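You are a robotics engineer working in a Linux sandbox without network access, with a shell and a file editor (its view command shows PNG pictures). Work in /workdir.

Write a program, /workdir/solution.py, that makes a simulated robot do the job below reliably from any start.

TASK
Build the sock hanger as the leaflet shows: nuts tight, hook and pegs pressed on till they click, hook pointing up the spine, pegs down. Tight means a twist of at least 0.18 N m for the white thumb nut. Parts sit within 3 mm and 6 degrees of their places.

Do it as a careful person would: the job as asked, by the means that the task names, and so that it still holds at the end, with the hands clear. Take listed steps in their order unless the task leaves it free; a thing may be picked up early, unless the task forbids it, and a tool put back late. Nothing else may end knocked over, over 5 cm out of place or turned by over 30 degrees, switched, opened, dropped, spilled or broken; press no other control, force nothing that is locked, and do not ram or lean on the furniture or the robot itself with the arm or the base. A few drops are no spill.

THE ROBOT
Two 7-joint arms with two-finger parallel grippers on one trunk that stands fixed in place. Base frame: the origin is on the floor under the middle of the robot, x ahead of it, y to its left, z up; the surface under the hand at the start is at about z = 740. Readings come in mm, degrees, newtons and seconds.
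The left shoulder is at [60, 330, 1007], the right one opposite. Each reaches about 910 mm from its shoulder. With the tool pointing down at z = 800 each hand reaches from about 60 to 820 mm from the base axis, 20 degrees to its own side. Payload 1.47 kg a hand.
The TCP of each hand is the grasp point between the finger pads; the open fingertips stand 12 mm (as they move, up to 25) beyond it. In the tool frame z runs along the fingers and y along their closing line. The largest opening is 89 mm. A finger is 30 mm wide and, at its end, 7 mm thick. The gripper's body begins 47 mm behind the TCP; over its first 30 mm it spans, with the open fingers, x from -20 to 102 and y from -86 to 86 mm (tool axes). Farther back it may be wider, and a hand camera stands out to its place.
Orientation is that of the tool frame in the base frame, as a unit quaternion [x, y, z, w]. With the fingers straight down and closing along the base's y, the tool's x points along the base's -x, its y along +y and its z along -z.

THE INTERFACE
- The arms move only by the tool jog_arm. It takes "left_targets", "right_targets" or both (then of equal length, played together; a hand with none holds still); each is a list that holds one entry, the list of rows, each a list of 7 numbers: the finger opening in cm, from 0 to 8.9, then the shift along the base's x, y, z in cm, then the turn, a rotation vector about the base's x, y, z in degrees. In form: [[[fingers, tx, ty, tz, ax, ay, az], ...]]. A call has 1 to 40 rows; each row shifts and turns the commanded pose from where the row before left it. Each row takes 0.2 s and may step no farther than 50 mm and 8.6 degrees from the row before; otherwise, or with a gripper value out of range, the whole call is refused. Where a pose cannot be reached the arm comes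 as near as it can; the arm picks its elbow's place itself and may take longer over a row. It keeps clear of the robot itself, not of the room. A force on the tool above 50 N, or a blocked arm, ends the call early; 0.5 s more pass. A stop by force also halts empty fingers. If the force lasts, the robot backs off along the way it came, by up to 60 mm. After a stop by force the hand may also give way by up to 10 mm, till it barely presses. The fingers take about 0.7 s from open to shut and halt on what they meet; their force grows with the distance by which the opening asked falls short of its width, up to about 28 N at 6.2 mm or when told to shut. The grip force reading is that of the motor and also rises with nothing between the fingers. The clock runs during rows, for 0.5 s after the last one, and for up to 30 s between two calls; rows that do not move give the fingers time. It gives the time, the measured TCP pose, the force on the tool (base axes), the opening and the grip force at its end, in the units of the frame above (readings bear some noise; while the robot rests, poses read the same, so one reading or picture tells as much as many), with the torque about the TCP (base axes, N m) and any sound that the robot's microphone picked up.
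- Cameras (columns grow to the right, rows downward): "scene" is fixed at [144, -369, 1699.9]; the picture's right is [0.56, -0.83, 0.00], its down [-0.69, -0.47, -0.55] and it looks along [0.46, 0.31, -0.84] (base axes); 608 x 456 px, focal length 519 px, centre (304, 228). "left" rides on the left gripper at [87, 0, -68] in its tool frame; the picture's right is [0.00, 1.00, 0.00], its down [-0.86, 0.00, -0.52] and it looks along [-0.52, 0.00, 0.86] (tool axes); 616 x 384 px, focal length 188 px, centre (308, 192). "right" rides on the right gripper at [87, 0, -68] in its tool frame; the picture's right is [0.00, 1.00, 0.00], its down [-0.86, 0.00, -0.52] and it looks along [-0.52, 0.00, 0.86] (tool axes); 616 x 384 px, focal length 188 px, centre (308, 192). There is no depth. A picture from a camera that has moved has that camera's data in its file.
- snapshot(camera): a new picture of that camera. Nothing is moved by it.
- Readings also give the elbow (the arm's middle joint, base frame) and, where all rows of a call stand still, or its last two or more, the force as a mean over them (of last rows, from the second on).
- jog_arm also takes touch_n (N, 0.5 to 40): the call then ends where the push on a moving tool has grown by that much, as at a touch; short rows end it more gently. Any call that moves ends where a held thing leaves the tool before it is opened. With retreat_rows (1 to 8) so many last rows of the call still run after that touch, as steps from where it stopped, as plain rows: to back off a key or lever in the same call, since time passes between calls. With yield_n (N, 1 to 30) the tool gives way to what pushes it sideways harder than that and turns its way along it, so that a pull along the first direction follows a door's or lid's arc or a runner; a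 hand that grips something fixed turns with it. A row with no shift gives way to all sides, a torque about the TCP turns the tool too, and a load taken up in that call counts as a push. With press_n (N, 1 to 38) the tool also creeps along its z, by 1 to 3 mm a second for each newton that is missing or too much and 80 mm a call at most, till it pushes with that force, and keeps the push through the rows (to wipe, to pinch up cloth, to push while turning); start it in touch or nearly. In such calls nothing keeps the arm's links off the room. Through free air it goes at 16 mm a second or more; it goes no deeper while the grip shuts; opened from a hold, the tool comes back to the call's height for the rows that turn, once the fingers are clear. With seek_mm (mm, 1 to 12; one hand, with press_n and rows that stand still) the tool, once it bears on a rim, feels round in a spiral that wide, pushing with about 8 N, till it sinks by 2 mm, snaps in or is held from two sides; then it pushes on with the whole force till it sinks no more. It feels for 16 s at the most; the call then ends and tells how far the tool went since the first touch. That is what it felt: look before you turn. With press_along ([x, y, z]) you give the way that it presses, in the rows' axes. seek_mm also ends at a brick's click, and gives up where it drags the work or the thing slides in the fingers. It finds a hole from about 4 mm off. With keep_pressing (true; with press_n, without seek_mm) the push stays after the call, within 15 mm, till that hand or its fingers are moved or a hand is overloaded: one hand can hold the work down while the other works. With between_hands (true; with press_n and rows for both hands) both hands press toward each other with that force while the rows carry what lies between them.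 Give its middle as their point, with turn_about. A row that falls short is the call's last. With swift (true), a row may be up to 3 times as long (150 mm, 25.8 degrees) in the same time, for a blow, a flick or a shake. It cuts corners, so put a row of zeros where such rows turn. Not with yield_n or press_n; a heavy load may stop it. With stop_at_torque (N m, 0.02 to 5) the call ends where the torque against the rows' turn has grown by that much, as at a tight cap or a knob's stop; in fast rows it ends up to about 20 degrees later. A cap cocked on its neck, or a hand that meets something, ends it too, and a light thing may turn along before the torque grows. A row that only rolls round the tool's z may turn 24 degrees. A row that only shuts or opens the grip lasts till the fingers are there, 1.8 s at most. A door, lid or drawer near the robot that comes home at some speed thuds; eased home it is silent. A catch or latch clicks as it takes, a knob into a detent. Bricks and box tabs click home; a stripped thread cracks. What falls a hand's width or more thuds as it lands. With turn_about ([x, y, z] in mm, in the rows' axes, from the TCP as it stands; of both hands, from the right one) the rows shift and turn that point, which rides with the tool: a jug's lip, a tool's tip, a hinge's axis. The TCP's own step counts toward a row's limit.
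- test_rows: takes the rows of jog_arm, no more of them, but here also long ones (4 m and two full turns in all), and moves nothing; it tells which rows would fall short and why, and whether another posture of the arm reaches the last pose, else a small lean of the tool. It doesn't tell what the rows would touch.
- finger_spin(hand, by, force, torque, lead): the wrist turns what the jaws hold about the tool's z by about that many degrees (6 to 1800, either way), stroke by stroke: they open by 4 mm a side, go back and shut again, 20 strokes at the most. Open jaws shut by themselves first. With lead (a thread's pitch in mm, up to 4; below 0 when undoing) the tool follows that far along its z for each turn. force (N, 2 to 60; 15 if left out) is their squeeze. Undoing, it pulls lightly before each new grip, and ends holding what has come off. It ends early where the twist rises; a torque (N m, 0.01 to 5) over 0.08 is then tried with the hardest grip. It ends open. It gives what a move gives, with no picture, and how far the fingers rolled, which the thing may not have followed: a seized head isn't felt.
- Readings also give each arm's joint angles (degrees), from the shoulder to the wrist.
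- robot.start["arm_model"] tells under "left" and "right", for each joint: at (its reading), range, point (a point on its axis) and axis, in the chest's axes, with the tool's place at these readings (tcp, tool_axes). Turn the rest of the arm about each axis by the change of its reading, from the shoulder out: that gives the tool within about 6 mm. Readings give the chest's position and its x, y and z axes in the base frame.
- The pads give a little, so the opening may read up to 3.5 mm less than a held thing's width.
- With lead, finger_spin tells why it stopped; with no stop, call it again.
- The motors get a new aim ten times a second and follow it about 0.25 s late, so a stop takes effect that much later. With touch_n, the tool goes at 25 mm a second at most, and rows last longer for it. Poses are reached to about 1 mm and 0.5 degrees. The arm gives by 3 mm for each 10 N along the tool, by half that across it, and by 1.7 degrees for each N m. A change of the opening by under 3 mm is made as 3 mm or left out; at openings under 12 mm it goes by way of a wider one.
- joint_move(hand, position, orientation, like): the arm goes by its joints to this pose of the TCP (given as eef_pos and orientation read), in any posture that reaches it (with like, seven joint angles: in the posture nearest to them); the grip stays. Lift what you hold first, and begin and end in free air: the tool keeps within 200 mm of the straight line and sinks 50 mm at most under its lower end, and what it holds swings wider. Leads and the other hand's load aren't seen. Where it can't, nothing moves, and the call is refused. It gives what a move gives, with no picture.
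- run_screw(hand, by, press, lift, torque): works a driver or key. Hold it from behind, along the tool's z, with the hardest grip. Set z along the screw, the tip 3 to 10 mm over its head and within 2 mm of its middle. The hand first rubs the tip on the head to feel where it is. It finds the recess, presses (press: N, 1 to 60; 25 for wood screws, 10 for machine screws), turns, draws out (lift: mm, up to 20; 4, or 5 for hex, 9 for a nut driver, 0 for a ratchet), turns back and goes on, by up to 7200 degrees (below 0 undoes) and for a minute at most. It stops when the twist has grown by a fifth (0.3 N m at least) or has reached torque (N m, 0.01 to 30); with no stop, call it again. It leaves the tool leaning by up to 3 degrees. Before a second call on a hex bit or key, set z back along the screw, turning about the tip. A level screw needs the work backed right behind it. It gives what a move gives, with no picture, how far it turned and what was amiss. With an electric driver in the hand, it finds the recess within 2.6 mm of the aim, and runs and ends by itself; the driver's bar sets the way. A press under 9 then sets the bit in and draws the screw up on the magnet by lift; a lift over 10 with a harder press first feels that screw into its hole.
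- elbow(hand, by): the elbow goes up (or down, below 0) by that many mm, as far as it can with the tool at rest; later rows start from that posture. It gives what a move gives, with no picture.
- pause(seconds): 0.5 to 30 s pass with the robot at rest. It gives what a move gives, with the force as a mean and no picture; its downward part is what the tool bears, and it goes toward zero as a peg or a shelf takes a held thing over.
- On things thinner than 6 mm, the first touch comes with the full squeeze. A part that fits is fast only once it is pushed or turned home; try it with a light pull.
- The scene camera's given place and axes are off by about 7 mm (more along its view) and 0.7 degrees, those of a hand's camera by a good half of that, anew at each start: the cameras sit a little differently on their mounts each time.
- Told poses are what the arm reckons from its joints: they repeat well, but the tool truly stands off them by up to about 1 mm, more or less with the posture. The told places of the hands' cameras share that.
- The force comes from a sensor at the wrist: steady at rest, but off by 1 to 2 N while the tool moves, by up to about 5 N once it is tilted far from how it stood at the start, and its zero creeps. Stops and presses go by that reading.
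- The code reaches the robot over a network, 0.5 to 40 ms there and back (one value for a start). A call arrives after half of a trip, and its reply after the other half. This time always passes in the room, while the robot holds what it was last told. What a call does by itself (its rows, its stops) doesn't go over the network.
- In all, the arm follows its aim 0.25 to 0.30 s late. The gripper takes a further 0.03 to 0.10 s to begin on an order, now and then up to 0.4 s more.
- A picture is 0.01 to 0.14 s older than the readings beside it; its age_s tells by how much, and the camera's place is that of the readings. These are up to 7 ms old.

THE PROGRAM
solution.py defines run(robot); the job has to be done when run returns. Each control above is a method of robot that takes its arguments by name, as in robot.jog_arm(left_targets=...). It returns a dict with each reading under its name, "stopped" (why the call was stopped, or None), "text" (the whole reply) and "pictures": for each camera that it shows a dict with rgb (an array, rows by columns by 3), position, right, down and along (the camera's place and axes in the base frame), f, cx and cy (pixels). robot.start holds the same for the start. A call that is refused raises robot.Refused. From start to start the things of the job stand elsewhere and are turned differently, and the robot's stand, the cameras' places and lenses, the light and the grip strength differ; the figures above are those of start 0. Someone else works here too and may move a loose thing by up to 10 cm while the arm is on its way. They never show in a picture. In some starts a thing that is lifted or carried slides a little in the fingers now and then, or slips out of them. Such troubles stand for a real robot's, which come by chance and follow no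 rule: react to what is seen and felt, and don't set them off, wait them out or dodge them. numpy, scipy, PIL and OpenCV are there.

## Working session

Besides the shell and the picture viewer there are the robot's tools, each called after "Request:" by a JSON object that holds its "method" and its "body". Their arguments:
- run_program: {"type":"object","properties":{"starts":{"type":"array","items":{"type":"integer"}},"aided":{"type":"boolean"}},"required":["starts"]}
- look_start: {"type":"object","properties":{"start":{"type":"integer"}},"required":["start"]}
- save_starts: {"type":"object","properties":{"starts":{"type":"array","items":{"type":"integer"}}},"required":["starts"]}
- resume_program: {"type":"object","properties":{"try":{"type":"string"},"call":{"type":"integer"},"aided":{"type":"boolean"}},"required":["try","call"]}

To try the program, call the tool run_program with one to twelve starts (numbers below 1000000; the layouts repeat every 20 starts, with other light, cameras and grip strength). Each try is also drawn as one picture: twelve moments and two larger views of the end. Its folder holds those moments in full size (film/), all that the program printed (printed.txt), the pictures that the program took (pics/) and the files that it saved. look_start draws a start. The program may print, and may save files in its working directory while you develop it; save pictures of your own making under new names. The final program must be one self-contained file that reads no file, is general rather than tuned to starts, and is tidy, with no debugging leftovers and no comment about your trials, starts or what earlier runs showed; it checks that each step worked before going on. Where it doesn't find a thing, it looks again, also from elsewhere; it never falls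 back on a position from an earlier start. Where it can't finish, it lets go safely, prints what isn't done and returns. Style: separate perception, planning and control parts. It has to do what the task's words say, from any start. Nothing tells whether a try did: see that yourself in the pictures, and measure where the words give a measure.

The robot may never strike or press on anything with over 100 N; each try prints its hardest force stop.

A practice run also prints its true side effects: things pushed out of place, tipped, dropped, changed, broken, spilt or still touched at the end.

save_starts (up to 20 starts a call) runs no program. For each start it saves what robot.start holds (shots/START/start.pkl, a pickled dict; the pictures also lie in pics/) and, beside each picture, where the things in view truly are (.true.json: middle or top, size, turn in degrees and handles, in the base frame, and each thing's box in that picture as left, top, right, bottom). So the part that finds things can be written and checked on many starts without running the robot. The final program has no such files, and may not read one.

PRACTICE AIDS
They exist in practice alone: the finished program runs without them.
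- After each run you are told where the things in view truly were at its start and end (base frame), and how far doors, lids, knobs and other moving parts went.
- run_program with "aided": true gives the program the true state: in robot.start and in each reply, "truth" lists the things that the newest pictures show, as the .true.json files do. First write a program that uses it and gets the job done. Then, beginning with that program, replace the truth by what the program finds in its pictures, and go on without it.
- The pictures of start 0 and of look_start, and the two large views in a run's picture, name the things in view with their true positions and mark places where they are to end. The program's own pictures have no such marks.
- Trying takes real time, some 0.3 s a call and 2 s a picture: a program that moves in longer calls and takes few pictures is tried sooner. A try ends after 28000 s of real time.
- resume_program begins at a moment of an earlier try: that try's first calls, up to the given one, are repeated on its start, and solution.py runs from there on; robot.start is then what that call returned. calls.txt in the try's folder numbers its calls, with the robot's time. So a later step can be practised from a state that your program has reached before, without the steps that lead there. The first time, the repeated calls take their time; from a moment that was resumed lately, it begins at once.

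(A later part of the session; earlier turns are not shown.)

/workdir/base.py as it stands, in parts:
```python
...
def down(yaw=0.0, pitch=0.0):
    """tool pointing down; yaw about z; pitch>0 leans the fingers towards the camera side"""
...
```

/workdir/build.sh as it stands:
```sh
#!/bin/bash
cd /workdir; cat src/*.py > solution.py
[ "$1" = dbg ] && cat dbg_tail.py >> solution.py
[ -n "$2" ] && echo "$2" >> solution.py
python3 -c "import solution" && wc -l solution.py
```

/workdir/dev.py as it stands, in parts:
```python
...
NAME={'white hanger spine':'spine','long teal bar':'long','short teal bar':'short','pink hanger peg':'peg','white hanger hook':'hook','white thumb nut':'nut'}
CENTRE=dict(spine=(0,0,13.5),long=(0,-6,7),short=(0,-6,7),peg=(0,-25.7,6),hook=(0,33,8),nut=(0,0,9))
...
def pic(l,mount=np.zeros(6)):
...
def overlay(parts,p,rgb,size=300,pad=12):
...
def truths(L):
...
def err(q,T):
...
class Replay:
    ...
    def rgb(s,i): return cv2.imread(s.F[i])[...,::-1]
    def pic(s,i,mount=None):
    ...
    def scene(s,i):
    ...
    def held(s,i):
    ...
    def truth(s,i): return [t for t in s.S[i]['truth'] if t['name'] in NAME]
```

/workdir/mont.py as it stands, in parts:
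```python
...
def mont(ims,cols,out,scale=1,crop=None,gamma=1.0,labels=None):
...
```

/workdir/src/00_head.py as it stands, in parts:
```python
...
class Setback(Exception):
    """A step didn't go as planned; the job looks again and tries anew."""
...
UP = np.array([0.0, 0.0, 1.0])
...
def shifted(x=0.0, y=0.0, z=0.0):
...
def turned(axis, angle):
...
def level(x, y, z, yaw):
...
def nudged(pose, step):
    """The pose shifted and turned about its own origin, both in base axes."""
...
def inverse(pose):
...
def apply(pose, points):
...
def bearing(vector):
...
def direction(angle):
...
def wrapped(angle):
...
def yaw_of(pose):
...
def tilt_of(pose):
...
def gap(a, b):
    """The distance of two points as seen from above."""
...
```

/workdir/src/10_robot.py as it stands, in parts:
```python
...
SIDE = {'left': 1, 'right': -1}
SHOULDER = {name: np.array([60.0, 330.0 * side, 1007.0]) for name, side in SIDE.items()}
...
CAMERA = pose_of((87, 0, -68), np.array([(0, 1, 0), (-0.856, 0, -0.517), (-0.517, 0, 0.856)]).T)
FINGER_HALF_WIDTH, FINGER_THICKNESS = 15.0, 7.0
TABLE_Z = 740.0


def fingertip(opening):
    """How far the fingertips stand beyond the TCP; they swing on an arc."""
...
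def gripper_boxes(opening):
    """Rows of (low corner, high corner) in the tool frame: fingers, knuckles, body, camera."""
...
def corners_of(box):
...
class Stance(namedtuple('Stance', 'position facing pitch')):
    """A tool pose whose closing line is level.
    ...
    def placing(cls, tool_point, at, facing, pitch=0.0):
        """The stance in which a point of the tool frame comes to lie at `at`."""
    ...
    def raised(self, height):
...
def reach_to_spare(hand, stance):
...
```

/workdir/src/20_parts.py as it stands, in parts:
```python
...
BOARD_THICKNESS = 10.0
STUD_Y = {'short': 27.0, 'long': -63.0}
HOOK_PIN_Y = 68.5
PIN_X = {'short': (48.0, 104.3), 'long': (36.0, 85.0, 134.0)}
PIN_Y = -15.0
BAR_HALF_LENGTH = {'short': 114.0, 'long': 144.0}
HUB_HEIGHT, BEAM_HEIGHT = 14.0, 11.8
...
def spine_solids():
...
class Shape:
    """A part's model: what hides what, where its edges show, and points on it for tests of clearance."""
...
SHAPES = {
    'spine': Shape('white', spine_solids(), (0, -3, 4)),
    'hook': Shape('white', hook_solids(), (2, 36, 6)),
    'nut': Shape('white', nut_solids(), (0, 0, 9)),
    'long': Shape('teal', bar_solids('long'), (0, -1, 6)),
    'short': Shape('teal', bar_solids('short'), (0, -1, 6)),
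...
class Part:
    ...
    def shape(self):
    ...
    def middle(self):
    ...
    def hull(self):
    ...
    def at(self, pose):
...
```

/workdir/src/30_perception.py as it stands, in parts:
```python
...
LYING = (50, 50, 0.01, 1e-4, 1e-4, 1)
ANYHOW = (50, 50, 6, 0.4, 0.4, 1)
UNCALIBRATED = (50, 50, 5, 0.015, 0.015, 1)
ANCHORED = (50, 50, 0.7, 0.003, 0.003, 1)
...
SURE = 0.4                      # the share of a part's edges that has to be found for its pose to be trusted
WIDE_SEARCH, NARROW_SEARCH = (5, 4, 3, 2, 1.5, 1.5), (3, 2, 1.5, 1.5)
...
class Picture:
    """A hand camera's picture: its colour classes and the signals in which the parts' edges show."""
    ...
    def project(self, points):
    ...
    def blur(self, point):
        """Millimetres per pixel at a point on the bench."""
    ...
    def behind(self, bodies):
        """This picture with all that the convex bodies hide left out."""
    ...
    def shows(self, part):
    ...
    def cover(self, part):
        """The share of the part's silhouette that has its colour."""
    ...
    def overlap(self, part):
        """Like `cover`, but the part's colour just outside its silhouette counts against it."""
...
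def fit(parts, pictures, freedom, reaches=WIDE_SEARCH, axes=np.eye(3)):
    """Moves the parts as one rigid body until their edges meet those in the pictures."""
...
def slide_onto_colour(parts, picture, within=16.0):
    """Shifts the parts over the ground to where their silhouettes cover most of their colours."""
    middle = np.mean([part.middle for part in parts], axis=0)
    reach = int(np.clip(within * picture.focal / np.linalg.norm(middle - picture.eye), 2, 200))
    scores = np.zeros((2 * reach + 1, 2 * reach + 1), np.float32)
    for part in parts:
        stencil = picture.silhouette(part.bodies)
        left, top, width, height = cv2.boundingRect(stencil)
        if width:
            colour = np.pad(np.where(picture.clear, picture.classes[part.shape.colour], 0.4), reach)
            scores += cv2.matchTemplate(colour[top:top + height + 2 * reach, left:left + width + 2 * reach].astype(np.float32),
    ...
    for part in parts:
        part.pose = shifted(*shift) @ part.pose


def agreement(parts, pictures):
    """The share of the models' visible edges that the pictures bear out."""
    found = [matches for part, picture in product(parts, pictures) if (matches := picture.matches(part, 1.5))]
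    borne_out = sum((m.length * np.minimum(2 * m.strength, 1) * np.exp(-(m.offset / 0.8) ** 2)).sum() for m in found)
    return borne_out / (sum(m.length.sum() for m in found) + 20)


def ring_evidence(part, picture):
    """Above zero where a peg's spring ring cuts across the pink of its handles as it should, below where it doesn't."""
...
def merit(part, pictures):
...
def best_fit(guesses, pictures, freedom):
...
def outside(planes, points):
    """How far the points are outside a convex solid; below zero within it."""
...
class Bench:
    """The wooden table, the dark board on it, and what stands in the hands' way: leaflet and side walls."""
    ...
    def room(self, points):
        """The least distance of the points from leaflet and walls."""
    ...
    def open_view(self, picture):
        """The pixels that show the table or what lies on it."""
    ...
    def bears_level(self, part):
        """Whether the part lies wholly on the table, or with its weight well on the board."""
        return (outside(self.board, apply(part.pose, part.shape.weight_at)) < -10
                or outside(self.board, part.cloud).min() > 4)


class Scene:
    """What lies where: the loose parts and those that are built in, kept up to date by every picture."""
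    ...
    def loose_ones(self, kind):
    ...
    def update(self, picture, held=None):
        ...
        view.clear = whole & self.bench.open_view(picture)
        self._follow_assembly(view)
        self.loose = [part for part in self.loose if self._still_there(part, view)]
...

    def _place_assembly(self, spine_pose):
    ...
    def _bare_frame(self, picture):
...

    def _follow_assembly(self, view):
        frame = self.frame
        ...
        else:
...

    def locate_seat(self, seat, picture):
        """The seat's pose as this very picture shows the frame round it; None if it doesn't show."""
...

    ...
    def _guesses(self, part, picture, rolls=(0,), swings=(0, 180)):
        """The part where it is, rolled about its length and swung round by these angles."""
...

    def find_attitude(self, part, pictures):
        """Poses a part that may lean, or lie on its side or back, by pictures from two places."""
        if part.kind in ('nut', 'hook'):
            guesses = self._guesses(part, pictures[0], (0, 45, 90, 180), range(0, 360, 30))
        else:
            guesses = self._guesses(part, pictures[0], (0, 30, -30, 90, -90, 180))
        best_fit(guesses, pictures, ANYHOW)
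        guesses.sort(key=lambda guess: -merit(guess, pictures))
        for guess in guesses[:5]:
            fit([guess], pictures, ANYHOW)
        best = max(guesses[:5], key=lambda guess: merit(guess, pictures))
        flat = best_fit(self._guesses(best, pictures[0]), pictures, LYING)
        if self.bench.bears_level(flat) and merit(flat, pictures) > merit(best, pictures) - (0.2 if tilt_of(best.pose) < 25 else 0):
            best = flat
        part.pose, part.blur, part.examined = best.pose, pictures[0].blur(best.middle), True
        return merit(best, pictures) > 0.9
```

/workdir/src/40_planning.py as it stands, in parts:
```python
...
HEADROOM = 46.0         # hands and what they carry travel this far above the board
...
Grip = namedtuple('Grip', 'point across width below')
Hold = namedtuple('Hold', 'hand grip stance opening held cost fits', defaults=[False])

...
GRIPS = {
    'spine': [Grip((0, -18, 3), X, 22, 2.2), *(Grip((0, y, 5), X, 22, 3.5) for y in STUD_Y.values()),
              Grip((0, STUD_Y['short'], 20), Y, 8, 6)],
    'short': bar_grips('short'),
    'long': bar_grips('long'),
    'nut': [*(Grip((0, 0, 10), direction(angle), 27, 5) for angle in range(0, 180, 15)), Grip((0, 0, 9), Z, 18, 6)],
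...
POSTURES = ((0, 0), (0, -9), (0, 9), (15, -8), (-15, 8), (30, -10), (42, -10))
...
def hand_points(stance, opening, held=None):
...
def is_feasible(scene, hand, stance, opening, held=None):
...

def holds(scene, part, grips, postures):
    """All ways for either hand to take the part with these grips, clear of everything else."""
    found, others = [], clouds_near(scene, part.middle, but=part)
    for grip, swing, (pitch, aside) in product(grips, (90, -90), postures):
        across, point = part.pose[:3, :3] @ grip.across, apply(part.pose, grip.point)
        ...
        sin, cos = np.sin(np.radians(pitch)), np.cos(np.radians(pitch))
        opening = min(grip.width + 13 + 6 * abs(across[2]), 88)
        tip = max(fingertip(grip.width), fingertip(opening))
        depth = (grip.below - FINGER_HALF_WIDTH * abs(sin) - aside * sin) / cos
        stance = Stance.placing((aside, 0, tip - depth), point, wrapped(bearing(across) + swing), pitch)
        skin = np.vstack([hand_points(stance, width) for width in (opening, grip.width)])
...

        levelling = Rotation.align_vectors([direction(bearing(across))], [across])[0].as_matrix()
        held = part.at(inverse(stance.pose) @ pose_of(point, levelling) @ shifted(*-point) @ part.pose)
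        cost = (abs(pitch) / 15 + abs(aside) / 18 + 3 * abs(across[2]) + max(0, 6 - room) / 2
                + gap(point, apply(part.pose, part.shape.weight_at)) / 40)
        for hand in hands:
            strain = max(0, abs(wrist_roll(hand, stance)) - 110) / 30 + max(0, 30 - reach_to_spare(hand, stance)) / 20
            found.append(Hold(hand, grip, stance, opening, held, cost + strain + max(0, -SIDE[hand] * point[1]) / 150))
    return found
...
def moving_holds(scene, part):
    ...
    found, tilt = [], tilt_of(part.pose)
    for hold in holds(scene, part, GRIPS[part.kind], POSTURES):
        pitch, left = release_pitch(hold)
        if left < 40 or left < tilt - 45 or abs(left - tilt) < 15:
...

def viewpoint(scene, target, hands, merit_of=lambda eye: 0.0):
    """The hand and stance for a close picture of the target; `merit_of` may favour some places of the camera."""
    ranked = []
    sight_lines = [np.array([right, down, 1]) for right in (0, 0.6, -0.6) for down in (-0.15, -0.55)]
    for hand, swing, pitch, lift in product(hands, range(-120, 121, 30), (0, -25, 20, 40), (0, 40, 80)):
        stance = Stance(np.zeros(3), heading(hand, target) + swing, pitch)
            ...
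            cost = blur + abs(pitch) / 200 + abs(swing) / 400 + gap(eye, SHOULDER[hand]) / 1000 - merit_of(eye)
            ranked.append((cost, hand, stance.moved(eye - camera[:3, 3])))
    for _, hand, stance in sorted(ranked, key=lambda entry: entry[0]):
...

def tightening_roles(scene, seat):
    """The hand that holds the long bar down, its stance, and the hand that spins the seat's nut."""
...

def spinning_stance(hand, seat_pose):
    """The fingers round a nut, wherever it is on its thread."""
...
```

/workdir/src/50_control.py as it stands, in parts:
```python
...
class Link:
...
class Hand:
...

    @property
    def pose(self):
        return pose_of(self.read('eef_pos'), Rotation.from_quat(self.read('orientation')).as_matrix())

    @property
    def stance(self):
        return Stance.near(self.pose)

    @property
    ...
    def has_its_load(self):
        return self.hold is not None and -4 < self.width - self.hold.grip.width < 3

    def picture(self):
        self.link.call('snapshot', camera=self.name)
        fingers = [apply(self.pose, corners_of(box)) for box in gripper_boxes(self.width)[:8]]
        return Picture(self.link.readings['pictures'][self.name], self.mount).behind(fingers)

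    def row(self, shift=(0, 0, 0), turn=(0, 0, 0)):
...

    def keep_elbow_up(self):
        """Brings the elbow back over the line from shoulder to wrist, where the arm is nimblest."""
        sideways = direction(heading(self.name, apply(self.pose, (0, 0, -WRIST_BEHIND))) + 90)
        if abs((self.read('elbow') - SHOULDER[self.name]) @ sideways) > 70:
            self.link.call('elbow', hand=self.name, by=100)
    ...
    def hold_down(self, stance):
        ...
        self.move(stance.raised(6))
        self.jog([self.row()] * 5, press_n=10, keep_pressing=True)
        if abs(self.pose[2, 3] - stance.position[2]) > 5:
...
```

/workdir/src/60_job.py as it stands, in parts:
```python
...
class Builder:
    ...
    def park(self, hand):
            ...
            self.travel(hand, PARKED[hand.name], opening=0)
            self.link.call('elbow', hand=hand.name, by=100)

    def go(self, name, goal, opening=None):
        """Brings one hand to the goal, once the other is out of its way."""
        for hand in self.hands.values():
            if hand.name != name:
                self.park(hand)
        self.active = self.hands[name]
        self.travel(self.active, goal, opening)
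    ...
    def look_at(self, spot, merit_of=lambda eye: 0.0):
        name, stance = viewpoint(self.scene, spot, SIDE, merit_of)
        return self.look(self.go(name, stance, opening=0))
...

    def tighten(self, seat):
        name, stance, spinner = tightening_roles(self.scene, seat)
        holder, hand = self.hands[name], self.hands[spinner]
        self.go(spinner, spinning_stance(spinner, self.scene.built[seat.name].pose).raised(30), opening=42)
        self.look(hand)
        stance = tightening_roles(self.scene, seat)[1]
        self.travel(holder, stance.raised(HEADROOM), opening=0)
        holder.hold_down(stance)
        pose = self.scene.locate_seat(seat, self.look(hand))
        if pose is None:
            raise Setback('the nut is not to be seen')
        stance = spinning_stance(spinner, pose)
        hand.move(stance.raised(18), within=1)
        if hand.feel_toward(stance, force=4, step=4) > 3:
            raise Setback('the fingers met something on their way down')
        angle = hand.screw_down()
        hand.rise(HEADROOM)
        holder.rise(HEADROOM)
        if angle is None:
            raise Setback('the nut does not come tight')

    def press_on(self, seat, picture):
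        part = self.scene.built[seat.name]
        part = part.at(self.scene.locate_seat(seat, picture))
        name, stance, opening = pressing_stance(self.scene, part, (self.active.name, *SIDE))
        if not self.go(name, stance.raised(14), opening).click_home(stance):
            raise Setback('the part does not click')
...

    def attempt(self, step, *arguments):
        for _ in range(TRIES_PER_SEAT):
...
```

View /workdir/v/a.png

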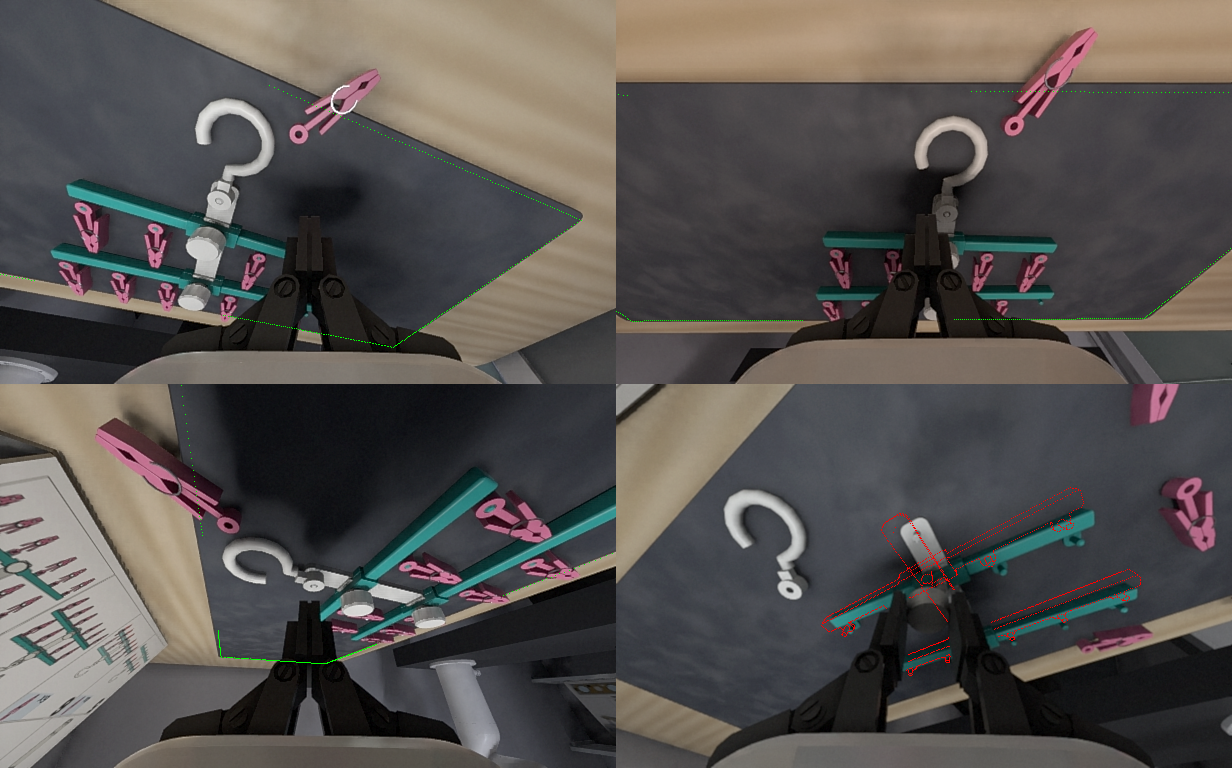

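```bash
cd /workdir && awk '/> tighten/{n++} n==1' runs/015_start3/trace.txt | cut -c1-170 | sed -n '4,22p'; cat > t7.py <<'EOF'
from dev import *
R=Replay('015_start3')
print({t['name'] for l in R.S for t in l['truth']})
for d in ('015_start0','015_start3'):
    Q=Replay(d); print([ (t['centre'],t['size'],t['yaw']) for l in Q.S[:8] for t in l['truth'] if 'board' in t['name'] or 'mat' in t['name']][:1], Q.scene(30).bench.board[:,[0,1,3]].round(2).tolist())
for i in range(39,50):
    sc=R.scene(i); p=R.pic(i); h=R.held(i); view=p.behind(h.bodies if h else []); view.clear=view.clear&sc.bench.open_view(p)
    frame=sc.frame; bare=sc._bare_frame(view); o=[]
    for within,swing in ((0,0),(10,0),(15,-5),(150,0),(150,-10)):
        motion = frame[0].pose @ turned('z', swing) @ inverse(frame[0].pose)
        trial, seen = [part.at(motion @ part.pose) for part in frame], bare if within < 150 else view
        if within: slide_onto_colour(trial, seen, within)
        fit(trial, [seen], LYING); o.append((round(agreement(trial,[seen]),2),round(min(seen.cover(q) for q in trial[1:]),2),round(yaw_of(trial[0].pose),1)))
    print(i,round(view.blur(frame[0].middle),1),np.round([view.shows(q) for q in frame],2),[tuple(map(float,x)) for x in o])
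for i in range(30,39):
    sc=R.scene(i); p=R.pic(i)
    for q in sc.loose_ones('nut'):
        if q.middle[0]<420: print(i,R.S[i]['t'],p.blur(q.middle).round(2),p.shows(q).round(2),round(p.cover(q),2),p.project(q.middle))
EOF
python3 t7.py | cut -c1-300
```

```text
  270.5     #159 jog_arm right 13  [492.1,2.8,829.2] F [0.3,0.1,-0.3] w 42.0    
  270.5     #160 picture 37 right
  275.7     #161 jog_arm left 15  [493.9,137.8,836.8] F [0.1,0.4,0.0] w 0.0    
  275.7     > hold_down (left [494.8,136.9,790.5]f89p-25)
  276.6       #162 jog_arm left 2  [495.5,136.9,796.7] F [0.3,0.2,0.2] w 0.0    
  278.1       #163 jog_arm left 5 {'press_n': 10, 'keep_pressing': True} [497.2,131.8,790.3] F [-2.2,3.5,11.2] w 0.0    
  278.1     < hold_down  -> None 
  278.1     #164 picture 38 right
  278.1     scene  -<nut [390,217,749] y2 t0>
  278.1     = locate_seat ( nut of the long bar ) -> [492.4,1.6,764.1,-91.6] 
  280.9     #165 jog_arm right 2  [492.3,1.6,817.9] F [0.2,0.2,-0.3] w 42.0    
  282.4       #166 jog_arm right 5 {'touch_n': 4} [492.5,1.4,799.7] F [0.1,0.0,0.1] w 42.0    
  282.4     = feel_toward (right [492.4,1.6,799.7]f37p0) -> -0.02 
  282.4     > screw_down (right)
  344.8       #167 finger_spin right 0 {'by': 1080, 'force': 15, 'torque': 0.25, 'lead': 1.25} [488.9,0.3,798.5] F [-0.2,0.2,-0.4] w 40.9    1080.0
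  404.3       #168 finger_spin right 0 {'by': 1080, 'force': 15, 'torque': 0.25, 'lead': 1.25} [486.0,-0.8,796.4] F [0.0,0.4,-0.2] w 40.9    910.0
  428.0       #169 finger_spin right 0 {'by': 1080, 'force': 15, 'torque': 0.25, 'lead': 1.25} [485.4,-0.2,795.3] F [0.0,0.2,-0.3] w 40.9  the twist at the wrist rose to 
  428.0     < screw_down  -> 2124.00 
  429.1     #170 jog_arm right 3  [485.5,-0.7,841.9] F [0.0,0.1,-0.4] w 41.2    
{'white hanger hook', 'short teal bar', 'pink hanger peg', 'long teal bar', 'white thumb nut', 'white hanger spine'}
[] [[0.0, -1.0, -332.7], [1.0, 0.0, -763.88], [-1.0, -0.0, 460.81], [-0.0, 1.0, -438.66]]
[] [[-1.0, 0.01, 412.09], [-0.01, -1.0, -326.82], [0.01, 1.0, -446.82], [1.0, -0.01, -716.23]]
39 3.6 [1. 1. 1.] [(0.23, 0.72, -92.3), (0.23, 0.72, -92.3), (0.46, 0.95, -95.4), (0.41, 0.84, -94.3), (0.16, 0.58, -100.2)]
40 2.1 [1. 1. 1.] [(0.18, 0.66, -91.8), (0.52, 0.91, -94.7), (0.58, 0.95, -95.4), (0.5, 0.89, -94.8), (0.21, 0.65, -99.1)]
41 2.1 [1.   0.84 0.56] [(0.31, 0.78, -93.3), (0.53, 0.9, -95.0), (0.59, 0.94, -95.6), (0.53, 0.81, -95.5), (0.46, 0.8, -96.4)]
42 3.7 [1. 1. 1.] [(0.24, 0.74, -92.7), (0.24, 0.74, -92.7), (0.44, 0.93, -95.5), (0.34, 0.86, -93.9), (0.19, 0.65, -99.8)]
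43 3.7 [1. 1. 1.] [(0.14, 0.53, -91.5), (0.24, 0.75, -92.9), (0.41, 0.88, -95.3), (0.25, 0.84, -93.2), (0.18, 0.69, -99.2)]
44 3.4 [0.   0.17 0.32] [(0.21, 0.71, -90.8), (0.29, 0.79, -92.1), (0.1, 0.71, -95.8), (0.32, 0.83, -93.1), (0.11, 0.71, -102.3)]
45 1.1 [0.44 0.89 0.63] [(0.12, 0.46, -90.8), (0.21, 0.79, -92.7), (0.4, 0.91, -95.7), (0.19, 0.79, -91.3), (0.14, 0.76, -100.0)]
46 2.2 [0.51 0.81 0.46] [(0.13, 0.6, -91.2), (0.33, 0.83, -93.5), (0.42, 0.93, -95.7), (0.22, 0.84, -91.3), (0.15, 0.76, -99.9)]
47 0.9 [1.   0.65 0.57] [(0.1, 0.58, -90.9), (0.15, 0.81, -91.4), (0.23, 0.83, -95.1), (0.16, 0.72, -91.8), (0.12, 0.62, -100.7)]
48 1.2 [0.47 0.86 0.64] [(0.23, 0.62, -91.4), (0.21, 0.7, -91.7), (0.44, 0.97, -95.7), (0.19, 0.81, -91.8), (0.22, 0.75, -100.3)]
49 0.9 [0.98 0.64 0.53] [(0.08, 0.57, -90.8), (0.16, 0.8, -91.1), (0.33, 0.82, -95.3), (0.16, 0.69, -91.6), (0.13, 0.59, -100.9)]
30 198.7 6.66 1.0 0.4 [ 72.31 289.9 ]
31 216.9 3.75 0.0 0.0 [400.97 296.37]
32 225.9 4.64 0.0 0.0 [383.53 319.29]
33 235.8 4.94 0.0 0.0 [389.6  329.33]
34 242.6 2.17 0.51 0.49 [233.25 258.61]
35 252.0 4.51 0.0 0.0 [233.09 315.09]
36 261.7 4.48 0.0 0.0 [234.56 311.11]
37 270.5 2.74 0.8 0.58 [ 18.06 134.66]
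38 278.1 2.74 0.82 0.05 [ 18.49 134.5 ]
```

```bash
cd /workdir && python3 - <<'EOF'
p='src/30_perception.py'; s=open(p).read()
s=s.replace('''    """Shifts the parts over the ground to where their silhouettes cover most of their colours."""''','''    """Shifts the parts over the ground to where their silhouettes cover most of their colours; returns that share."""''')
s=s.replace('''    scores = np.zeros((2 * reach + 1, 2 * reach + 1), np.float32)
''','''    scores, area = np.zeros((2 * reach + 1, 2 * reach + 1), np.float32), 1
''')
s=s.replace('''        if width:
            colour =''','''        area += int(stencil.sum())
        if width:
            colour =''')
s=s.replace('''        part.pose = shifted(*shift) @ part.pose

''','''        part.pose = shifted(*shift) @ part.pose
    return scores.max() / area


def slide_in_depth(part, pictures):
    """Moves the part along the first picture's line of sight to where the other pictures show it too."""
    sight = (part.middle - pictures[0].eye) / (part.middle - pictures[0].eye)[2]
    moved = [part.at(shifted(*sight * height) @ part.pose) for height in (0, 4, -4, 8, -8, 12, -12, 17)]
    part.pose = max(moved, key=lambda guess: sum(picture.overlap(guess) for picture in pictures[1:])).pose

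''',1)
a=s.index("    def _follow_assembly("); b=s.index("    def locate_seat(")
s=s[:a]+'''    def _frame_in(self, picture, within, swings):
        """Copies of the frame's parts, at most that far shifted and swung, as the picture shows them; else None."""
        trials, spine = [], self.built['spine'].pose
        for swing in swings:
            trial = [part.at(spine @ turned('z', swing) @ inverse(spine) @ part.pose) for part in self.frame]
            trials.append((slide_onto_colour(trial, picture, within) if within else 1, trial))
        trials = [trial for _, trial in sorted(trials, key=lambda entry: -entry[0])[:4]]
        for trial in trials:
            fit(trial, [picture], LYING)
        best = max(trials, key=lambda trial: agreement(trial, [picture]))
        cover = min(picture.cover(part) for part in best[1:] or best)
        return best if agreement(best, [picture]) > (0.7 * SURE if cover > 0.85 else SURE) and cover > 0.5 else None

    def follow_assembly(self, picture):
        frame = self.frame
        if not frame or picture.blur(frame[0].middle) > 3 or np.mean([picture.shows(part) for part in frame]) < 0.4:
            return
        bare = self._bare_frame(picture)
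        found = [self._frame_in(bare, 0, [0]), self._frame_in(bare, 20, range(-8, 9, 2))]
        found = [trial for trial in found if trial] or [self._frame_in(picture, 150, range(-60, 61, 3))]
        if found[0] is None:
            return
        spine, *bars = max(found, key=lambda trial: agreement(trial, [bare]))
        is_sharp = picture.blur(spine.middle) < 1.8
        for bar in bars:
            if is_sharp and bare.shows(bar) > 0.5:
                fit([bar], [bare], LYING, NARROW_SEARCH)
                self.play[f'{bar.kind} bar'] = np.clip(yaw_of(inverse(spine.pose) @ bar.pose), -2.5, 2.5)
        if is_sharp or np.abs(spine.hull - frame[0].hull).max() > 5:
            self._place_assembly(level(*spine.pose[:2, 3], self.bench.board_z, yaw_of(spine.pose)))

'''+s[b:]
s=s.replace("self._follow_assembly(view)","self.follow_assembly(view)")
s=s.replace('''                or outside(self.board, part.cloud).min() > 4)
''','''                or outside(self.board, part.cloud).min() > 8)

    def ways_to_lie(self, part):
        """The part as it is and, if it is near the board's edge, leaning on that edge."""
        beyond = part.cloud @ self.board[:, :3].T + self.board[:, 3]
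        if beyond.max() < 5 or beyond.max(1).min() > 8:
            return [part]
        edge = self.board[beyond.max(0).argmax()]
        lying = shifted(z=self.board_z - part.hull[:, 2].min()) @ part.pose
        hinge = np.r_[(part.middle - edge[:3] * (edge[:3] @ part.middle + edge[3]))[:2], self.board_z]
        tipping = np.cross(UP, edge[:3]) * np.arcsin(BOARD_THICKNESS / max(beyond.max(), 20))
        return [part, part.at(nudged(shifted(*hinge), np.r_[0, 0, 0, tipping]) @ shifted(*-hinge) @ lying)]
''')
a=s.index("    def find_attitude(")
s=s[:a]+'''    def find_attitude(self, part, pictures):
        """Poses a part that may lean, or lie on its side or back, by pictures from several places; False if it can't."""
        if part.kind in ('nut', 'hook'):
            guesses = self._guesses(part, pictures[0], (0, 45, 90, 180), range(0, 360, 30))
        else:
            guesses = self._guesses(part, pictures[0], (0, 30, -30, 90, -90, 180))
        guesses = [way for guess in guesses for way in self.bench.ways_to_lie(guess)]
        for guess in guesses:
            slide_onto_colour([guess], pictures[0])
            slide_in_depth(guess, pictures)
            fit([guess], pictures, ANYHOW)
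        guesses = sorted(guesses, key=lambda guess: -merit(guess, pictures))[:5]
        for guess in guesses:
            fit([guess], pictures, ANYHOW)
        best = max(guesses, key=lambda guess: merit(guess, pictures))
        flat = best_fit(self._guesses(best, pictures[0]), pictures, LYING)
        if self.bench.bears_level(flat) and merit(flat, pictures) > merit(best, pictures) - 0.2 * (tilt_of(best.pose) < 25):
            best = flat
        part.pose, part.blur, part.examined = best.pose, min(picture.blur(best.middle) for picture in pictures), True
        return merit(best, pictures) > 0.9
'''
open(p,'w').write(s)

p='src/40_planning.py'; s=open(p).read()
s=s.replace("'hand grip stance opening held cost fits'","'hand grip stance opening width held cost fits'")
s=s.replace("Hold(hand, grip, stance, opening, held, cost","Hold(hand, grip, stance, opening, width, held, cost")
s=s.replace('''        cost = (abs(pitch) / 15 + abs(aside) / 18 + 3 * abs(across[2]) + max(0, 6 - room) / 2
                + gap(point, apply(part.pose, part.shape.weight_at)) / 40)
''','''        width = max(grip.width, np.ptp(bite) * (abs(across[2]) < 0.1))
        cost = (abs(pitch) / 15 + abs(aside) / 18 + 3 * abs(across[2]) + max(0, 6 - room) / 2
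                + gap(point, apply(part.pose, part.shape.weight_at)) / 40 + 0.7 * (grip.width != grips[0].width))
''')
a=s.index("def tightening_roles("); b=s.index("def spinning_stance(")
s=s[:a]+'''def holding_stance(scene, hand):
    """The edge of the shut fingertips on the hand's own end of the long bar, leaning away; None if out of reach."""
    bar = scene.built['long bar'].pose
    outward = bar[:3, 0] * np.sign(bar[1, 0]) * SIDE[hand]
    spot = bar[:3, 3] + outward * (BAR_HALF_LENGTH['long'] - 6) + UP * BEAM_HEIGHT
    stances = [Stance.placing((FINGER_HALF_WIDTH, 0, fingertip(0)), spot, bearing(outward) + swing, -25.0)
               for swing in (0, 10, -10, 20, -20)]
    return next((stance for stance in stances if is_feasible(scene, hand, stance, 0)), None)


def tightening_roles(scene, nut):
    """The hand that holds the hanger down and the one that spins the nut."""
    roles = [(holder, spinner) for holder, spinner in (('right', 'left'), ('left', 'right'))
             if holding_stance(scene, holder) and is_feasible(scene, spinner, spinning_stance(spinner, nut.pose), 0)]
    if not roles:
        raise Setback('the hands cannot both get at the hanger')
    return min(roles, key=lambda role: gap(nut.middle, SHOULDER[role[1]]) - 60 * (role[1] == 'left'))


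'''+s[b:]
s=s.replace('''def viewpoint(scene, target, hands, merit_of=lambda eye: 0.0):
    """The hand and stance for a close picture of the target; `merit_of` may favour some places of the camera."""''','''def viewpoint(scene, target, at_hand, merit_of):
    """The hand and stance for a close picture of the target; `merit_of` may favour some places of the camera."""''')
s=s.replace("in product(hands, range(-120, 121, 30)","in product(SIDE, range(-120, 121, 30)")
s=s.replace("ranked.append((cost, hand, stance.moved(eye - camera[:3, 3])))","ranked.append((cost + 0.4 * (hand != at_hand), hand, stance.moved(eye - camera[:3, 3])))")
open(p,'w').write(s)

p='src/50_control.py'; s=open(p).read()
s=s.replace("-4 < self.width - self.hold.grip.width < 3","self.hold.grip.width - 4 < self.width < self.hold.width + 3")
s=s.replace("press_n=10, keep_pressing=True)","press_n=10, press_along=[0, 0, -1], keep_pressing=True)")
s=s.replace('''    def picture(self):
        self.link.call('snapshot', camera=self.name)
        fingers = [apply(self.pose, corners_of(box)) for box in gripper_boxes(self.width)[:8]]
        return Picture(self.link.readings['pictures'][self.name], self.mount).behind(fingers)
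''','''    @property
    def bodies(self):
        return [apply(self.pose, corners_of(box)) for box in gripper_boxes(self.width)]

    def picture(self):
        self.link.call('snapshot', camera=self.name)
        return Picture(self.link.readings['pictures'][self.name], self.mount).behind(self.bodies[:FINGER_BOXES])
''')
s=s.replace("def keep_elbow_up(self):","def keep_elbow_up(self, slack=70):").replace("@ sideways) > 70:","@ sideways) > slack:")
open(p,'w').write(s)
p='src/10_robot.py'; s=open(p).read()
s=s.replace("FINGER_HALF_WIDTH, FINGER_THICKNESS = 15.0, 7.0\n","FINGER_HALF_WIDTH, FINGER_THICKNESS = 15.0, 7.0\nFINGER_BOXES = 8                # so many of the gripper's boxes make up the fingers\n")
open(p,'w').write(s)

p='src/60_job.py'; s=open(p).read()
s=s.replace("            self.link.call('elbow', hand=hand.name, by=100)\n","            hand.keep_elbow_up(slack=25)\n")
s=s.replace("viewpoint(self.scene, spot, SIDE, merit_of)","viewpoint(self.scene, spot, self.active.name, merit_of)")
a=s.index("    def tighten("); b=s.index("    def press_on(")
s=s[:a]+'''    def tighten(self, seat):
        """Spins the nut tight while the other hand holds the hanger down."""
        nut = self.scene.built[seat.name]
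        holder, hand = (self.hands[name] for name in tightening_roles(self.scene, nut))
        stance = holding_stance(self.scene, holder.name)
        self.go(hand.name, spinning_stance(hand.name, nut.pose).raised(35), opening=42)
        self.travel(holder, stance.raised(HEADROOM), opening=0)
        holder.hold_down(stance)
        picture = hand.picture().behind(holder.bodies)
        self.scene.follow_assembly(picture)
        pose = self.scene.locate_seat(seat, picture)
        if pose is None:
            raise Setback('the nut is not to be seen')
        stance = spinning_stance(hand.name, pose)
        hand.move(stance.raised(18), within=1)
        if hand.feel_toward(stance, force=4, step=4) > 3:
            raise Setback('the fingers met something on their way down')
        angle = hand.screw_down()
        hand.rise(HEADROOM)
        holder.rise(HEADROOM)
        self.park(holder)
        self.look(hand)
        if angle is None:
            raise Setback('the nut does not come tight')

'''+s[b:]
s=s.replace('''                    break
        for hand in self.hands.values():
            self.park(hand)
''','''                    break
        self.attempt(self.withdraw)
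''')
s=s.replace('''    def attempt(''','''    def withdraw(self):
        for hand in self.hands.values():
            self.park(hand)

    def attempt(''')
open(p,'w').write(s)
EOF
cat > t7.py <<'EOF'
from dev import *
R=Replay('015_start3')
for i in range(39,50):
    sc=R.scene(i); p=R.pic(i); h=R.held(i); t=time.time(); sc.update(p,h); print(i,sc.built['spine'].pose[:2,3],round(yaw_of(sc.built['spine'].pose),1),sc.play,round(time.time()-t,1))
R=Replay('015_start0')
for i,k,n in ((94,'peg',3),(21,'short',3)):
    sc=R.scene(i+2); P=[R.pic(j) for j in range(i,i+n)]
    q=min(sc.loose_ones(k),key=lambda q:P[0].blur(q.middle)); t=time.time()
    print(sc.find_attitude(q,P),err(q,R.truth(i)),round(merit(q,P),2),round(time.time()-t,1))
EOF
python3 t7.py | sed 's/np.float64//g' | cut -c1-200
```

```text
39 [555.22   0.91] -91.1 {'short bar': (0.034112710006468205)} 0.4
40 [548.64  -5.77] -95.4 {'short bar': (0.034112710006468205)} 0.7
41 [548.41  -6.09] -95.6 {'short bar': (0.034112710006468205)} 0.8
42 [555.22   0.91] -91.1 {'short bar': (0.034112710006468205)} 0.2
43 [555.22   0.91] -91.1 {'short bar': (0.034112710006468205)} 0.1
44 [555.22   0.91] -91.1 {'short bar': (0.034112710006468205)} 0.2
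45 [546.68  -4.13] -95.7 {'short bar': (0.039767300935409367), 'long bar': (0.7749854803358289)} 0.8
46 [547.6   -3.91] -95.7 {'short bar': (0.034112710006468205)} 0.8
47 [555.22   0.91] -91.1 {'short bar': (0.034112710006468205)} 1.6
48 [547.38  -5.96] -95.6 {'short bar': (0.08173578255423308), 'long bar': (0.686102818054394)} 0.7
49 [555.22   0.91] -91.1 {'short bar': (0.034112710006468205)} 1.7
True [-1.06 -0.64  0.55 -0.16  1.07  0.  ] 1.75 1.1
True [-0.95 -0.46 -0.61 -0.03  4.55  5.  ] 1.52 3.4
```

```bash
cd /workdir && cat > t7.py <<'EOF'
from dev import *
R=Replay('015_start3'); ims=[]
for i in (47,49):
    sc=R.scene(i); p=R.pic(i); sc._place_assembly(level(547.4,-5,750.15,-95.5)); sc.play={'long bar':.7}; bare=sc._bare_frame(p)
    tr=[copy(q) for q in sc.frame]; fit(tr,[bare],LYING); print([round(agreement([q],[bare]),2) for q in tr],tr[0].pose[:3,3],R.S[i]['hand'],R.S[i]['mount']); 
    ims.append(overlay(tr,bare,R.rgb(i),size=620))
    fit(tr,[bare],UNCALIBRATED); print([round(agreement([q],[bare]),2) for q in tr],tr[0].pose[:3,3],tilt_of(tr[0].pose))
mont(ims,2,'v/a.png')
EOF
python3 t7.py | sed 's/np.float64//g' | cut -c1-200; grep calibrate runs/015_start*/trace.txt | grep = | sed 's/(.*)//' | cut -c1-150
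```

```text
[(0.39), (0.58), (0.13)] [547.26  -5.37 750.15] right [-0.19  0.68 -5.1  -0.    0.   -0.  ]
[(0.34), (0.57), (0.15)] [547.15  -5.42 749.76] 0.23992268194469377
[(0.34), (0.58), (0.13)] [547.23  -5.26 750.15] right [-0.19  0.68 -5.1  -0.    0.   -0.  ]
[(0.33), (0.61), (0.14)] [547.2   -5.26 750.3 ] 0.3891697194780104
runs/015_start0/trace.txt:   59.2     = calibrate  -> [-0.32,-1.35,0.02,-0.00,-0.01,-0.01] 
runs/015_start0/trace.txt:   80.0     = calibrate  -> [-0.95,-1.27,-3.67,-0.01,-0.00,0.01] 
runs/015_start3/trace.txt:   58.9     = calibrate  -> [-0.19,0.68,-5.10,-0.00,0.00,-0.00] 
runs/015_start3/trace.txt:   81.0     = calibrate  -> [-2.04,2.78,7.71,-0.01,-0.01,-0.01] 
```

View /workdir/v/a.png

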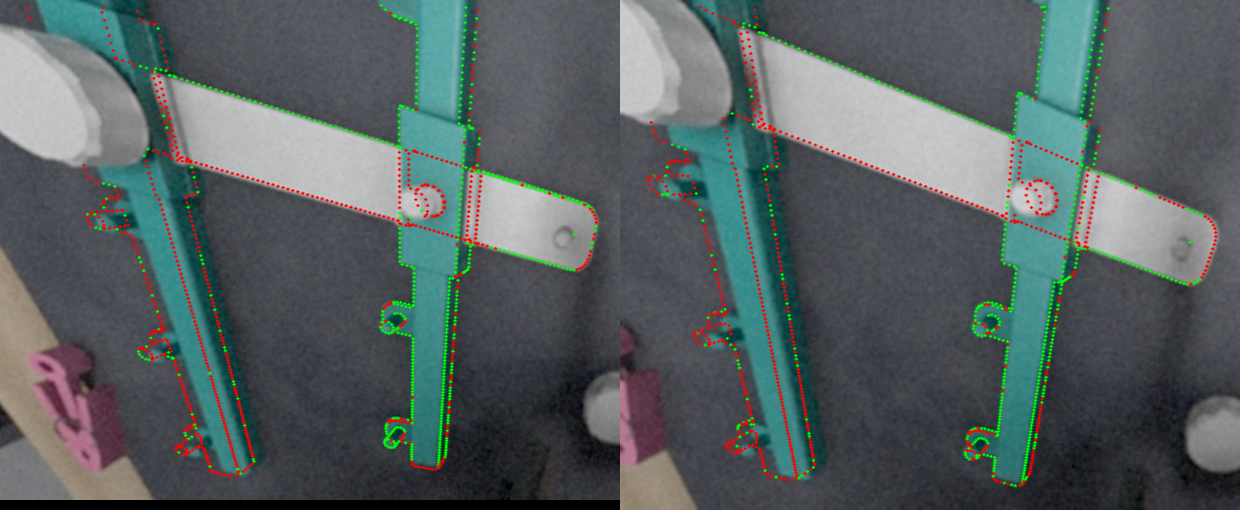

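```bash
cd /workdir && cat > t7.py <<'EOF'
from dev import *
for d in ('015_start0','015_start3'):
    R=Replay(d); D={}
    for i,l in enumerate(R.S):
        if not l['built']: continue
        T=R.truth(i); sp=[t for t in T if 'spine' in t['name']]
        if not sp: continue
        S=level(*sp[0]['centre'][:2],750,sp[0]['yaw'])
        for name,(k,pose) in l['built'].items():
            c=apply(pose,CENTRE[k]); t=[t for t in T if NAME[t['name']]==k and gap(t['centre'],c)<15]
            if t and k!='spine':
                t=t[0]; P=level(*t['centre'],t['yaw'] if k!='nut' else 0)@shifted(*-np.array(CENTRE[k],float))
                if k=='peg':
                    b=[u for u in T if NAME[u['name']] in name and NAME[u['name']]!='peg']
                    if not b: continue
                    B=level(*b[0]['centre'],b[0]['yaw'])@shifted(0,6,-7); rel=inverse(B)@P
                else: rel=inverse(S)@P
                D.setdefault(name,set()).add(tuple(np.r_[rel[:3,3],yaw_of(rel)].round(2)))
    for n,v in D.items(): print(d[-6:],n,len(v),np.mean(list(v),0))
print({(t['name'],tuple(t['size'])) for l in R.S for t in l['truth'] if 'peg' not in t['name']})
EOF
python3 t7.py | cut -c1-400
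```

```text
start0 short bar 12 [-0.17 25.67  0.    0.  ]
start0 long bar 13 [ -0.27 -61.87   0.     2.08]
start0 nut of the long bar 9 [ -0.15 -61.86  15.56  92.33]
start0 nut of the short bar 8 [ 0.07 26.04 15.75 92.88]
start0 hook 8 [ 0.3  68.26  0.12  0.88]
start0 peg 1 of the short bar 10 [-103.89  -15.34    0.1    -0.5 ]
start0 peg 2 of the short bar 7 [-47.9  -15.13   0.14  -0.29]
start0 peg 3 of the short bar 8 [ 48.3  -15.57   0.12  -0.5 ]
start0 peg 4 of the short bar 6 [104.05 -15.78   0.17  -1.17]
start0 peg 1 of the long bar 4 [-134.2   -15.8     0.25    1.  ]
start0 peg 2 of the long bar 3 [-84.7  -15.97   0.33  -0.67]
start0 peg 3 of the long bar 3 [-36.   -15.63   0.33   0.  ]
start0 peg 4 of the long bar 2 [ 35.55 -15.3    0.5    1.  ]
start0 peg 5 of the long bar 2 [ 84.78 -14.8    0.5    0.5 ]
start3 short bar 5 [ 0.11 25.82  0.    0.  ]
start3 long bar 4 [ -0.15 -61.83   0.    -0.25]
start3 nut of the long bar 2 [  0.25 -62.11  17.5   93.  ]
{('white hanger spine', (22.0, 156.0, 27.0)), ('white hanger hook', (55.0, 83.0, 16.0)), ('short teal bar', (228.0, 30.0, 14.0)), ('white thumb nut', (28.0, 27.0, 18.0)), ('long teal bar', (288.0, 30.0, 14.0))}
```

```bash
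cd /workdir && cat > t7.py <<'EOF'
from dev import *
import dev
RR=[(Replay('015_start0'),(16,17)),(Replay('015_start3'),(16,17))]
P=[]
for R,I in RR:
    for i in I:
        t=[t for t in R.truth(i) if 'spine' in t['name']][0]; P.append((R.pic(i),level(*t['centre'][:2],750,t['yaw'])))
for s1,s2,hp in ((27,-63,68.5),(26,-62,68),(26,-62,68.5),(26.5,-62.5,68)):
    dev.STUD_Y.update(short=s1,long=s2); dev.HOOK_PIN_Y=hp; SHAPES['spine']=Shape('white',spine_solids(),(0,-3,4)); o=[]
    for p,S in P:
        q=Part('spine',S); fit([q],[p],ANCHORED); o.append(agreement([q],[p]))
    print(s1,s2,hp,np.round(o,3))
    if s1==26 and hp==68:
        ims=[]
        for (p,S),(R,i) in zip(P,[(R,i) for R,I in RR for i in I]):
            q=Part('spine',S); fit([q],[p],ANCHORED); ims.append(overlay([q],p,R.rgb(i),size=500))
        mont(ims,4,'v/a.png')
EOF
python3 t7.py | cut -c1-400
```

```text
27 -63 68.5 [0.72 0.71 0.5  0.49]
26 -62 68 [0.79 0.81 0.57 0.55]
26 -62 68.5 [0.79 0.81 0.57 0.55]
26.5 -62.5 68 [0.73 0.73 0.52 0.52]
```

View /workdir/v/a.png

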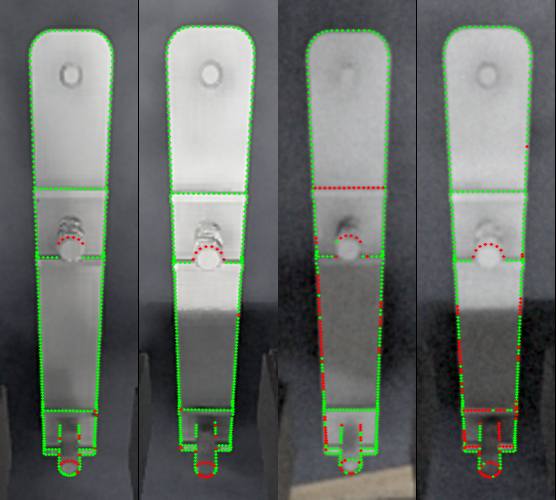

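```bash
cd /workdir && sed -i "s/^STUD_Y = .*/STUD_Y = {'short': 26.0, 'long': -62.0}/; s/^HOOK_PIN_Y = .*/HOOK_PIN_Y = 68.0/; s/(48.0, 104.3)/(48.0, 104.0)/" src/20_parts.py && cat > t8.py <<'EOF'
from dev import *
import json
# far and near parts of all layouts
for s in range(20):
    T={}
    for f in glob.glob(f'shots/{s}/pics/*.true.json'):
        j=json.load(open(f)); j=j if isinstance(j,list) else j.get('things',j)
        for t in j:
            if t['name'] in NAME: T[t['name'],tuple(t['centre'])]=t
    o=[(NAME[t['name']],[int(v) for v in t['centre']],int(t['yaw']),t['tilt'],int(min(gap(t['centre'],S) for S in SHOULDER.values()))) for t in T.values() if min(gap(t['centre'],S) for S in SHOULDER.values())>735 or t['centre'][0]<350]
    print(s,o)
s=13
L=pickle.load(open(f'runs/014_start{s}/log.pkl','rb')); T=truths(L); M=pickle.load(open(f'v/mount{s}.pkl','rb'))
P=[pic(l,M[l['hand']]) for l in L if l['tag']=='survey']
b=Bench(P,750.); sc=Scene(b)
for p in P: sc.update(p)
q=max(sc.loose,key=lambda q:q.middle[0]); print(q.middle,yaw_of(q.pose),b.room(q.cloud))
for pitch in (30,42,55):
    print(pitch,[(f,int(reach_to_spare('right',st:=Stance.placing((-10,0,22),q.middle,f,pitch))),int(reach_to_spare('right',st.raised(46))),int(b.room(hand_points(st,30)))) for f in range(-60,61,15)])
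EOF
python3 t8.py | sed 's/np.float64//g' | cut -c1-260
```

```text
0 [('peg', [767, -69, 756], 58, 0, 753)]
1 []
2 [('peg', [758, -82, 746], 150, 0, 740)]
3 []
4 [('peg', [802, -119, 750], 78, 7, 771)]
5 [('peg', [806, -327, 746], 107, 0, 746)]
6 [('peg', [766, -63, 756], 104, 0, 754)]
7 []
8 []
9 [('peg', [862, -142, 746], 149, 0, 823)]
10 [('peg', [793, -222, 746], -72, 0, 740), ('peg', [345, -181, 748], -98, 90, 321), ('peg', [335, -296, 746], 155, 0, 277)]
11 [('peg', [750, -34, 746], -12, 0, 750)]
12 []
13 [('peg', [887, -321, 746], 154, 0, 827)]
14 [('nut', [315, 276, 759], 31, 0, 260), ('peg', [313, -127, 756], -176, 0, 324), ('peg', [297, -304, 748], -90, 90, 238)]
15 [('peg', [729, 17, 752], -14, 32, 738)]
16 []
17 [('nut', [332, 147, 759], 30, 0, 327), ('peg', [309, -133, 756], -63, 20, 317), ('peg', [313, -36, 756], -5, 0, 387)]
18 []
19 [('peg', [769, -68, 756], 24, 0, 755)]
[ 884.77 -321.04  745.6 ] 154.2225360843176 47.47731703097395
30 [(-60, -48, -47, -39), (-45, -22, -20, -22), (-30, -3, -1, -7), (-15, 8, 11, 8), (0, 12, 15, 13), (15, 9, 11, 19), (30, -1, 0, 19), (45, -20, -19, 11), (60, -45, -44, 7)]
42 [(-60, -35, -32, -44), (-45, 0, 3, -24), (-30, 24, 29, -6), (-15, 39, 45, 8), (0, 43, 50, 17), (15, 39, 45, 29), (30, 26, 31, 32), (45, 2, 6, 29), (60, -31, -29, 29)]
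55 [(-60, -28, -22, -47), (-45, 14, 21, -26), (-30, 43, 51, -7), (-15, 57, 67, 8), (0, 59, 70, 20), (15, 57, 67, 36), (30, 45, 53, 47), (45, 17, 24, 40), (60, -24, -18, 10)]
```

```bash
cd /workdir && python3 - <<'EOF'
p='src/40_planning.py'; s=open(p).read()
s=s.replace('''def holds(scene, part, grips, postures):
    """All ways for either hand to take the part with these grips, clear of everything else."""''','''def holds(scene, part, grips, postures, skews=(0,)):
    """All ways for either hand to take the part, clear of everything else; fingers that close askew swing it round."""''')
s=s.replace("for grip, swing, (pitch, aside) in product(grips, (90, -90), postures):","for grip, swing, (pitch, aside), skew in product(grips, (90, -90), postures, skews):")
s=s.replace("opening = min(grip.width + 13 + 6 * abs(across[2]), 88)","opening = min(grip.width + 13 + 6 * abs(across[2]) + 0.6 * abs(skew), 88)")
s=s.replace("wrapped(bearing(across) + swing), pitch)","wrapped(bearing(across) + skew + swing), pitch)")
s=s.replace("[direction(bearing(across))], [across])","[direction(bearing(across) + skew)], [across])")
s=s.replace("+ 0.7 * (grip.width != grips[0].width))","+ 0.7 * (grip.width != grips[0].width)\n                + abs(skew) * grip.width / 300)")
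s=s.replace('''    for hold in holds(scene, part, GRIPS[part.kind], POSTURES):
''','''    grips = GRIPS[part.kind]
    for hold in holds(scene, part, grips, POSTURES) or holds(scene, part, grips, POSTURES, (18, -18, 32, -32)):
''')
open(p,'w').write(s)
EOF
cat >> t8.py <<'EOF'
H=sorted(moving_holds(sc,q),key=lambda h:h.cost)
for h in H[:4]: print('H',h.grip.width,h.stance,h.cost,h.opening)
EOF
python3 t8.py | grep ^H | sed 's/np.float64//g'; ./build.sh dbg "TRIES_PER_SEAT=4"
```

```text
H 19 Stance(position=array([ 871.66, -337.32,  770.34]), facing=32.222536084317596, pitch=42) 5.999328297017158 51.20000000520152
H 12 Stance(position=array([ 885.19, -309.38,  770.28]), facing=32.222536084317596, pitch=42) 6.547812770314369 44.200000005201524
2043 solution.py
```

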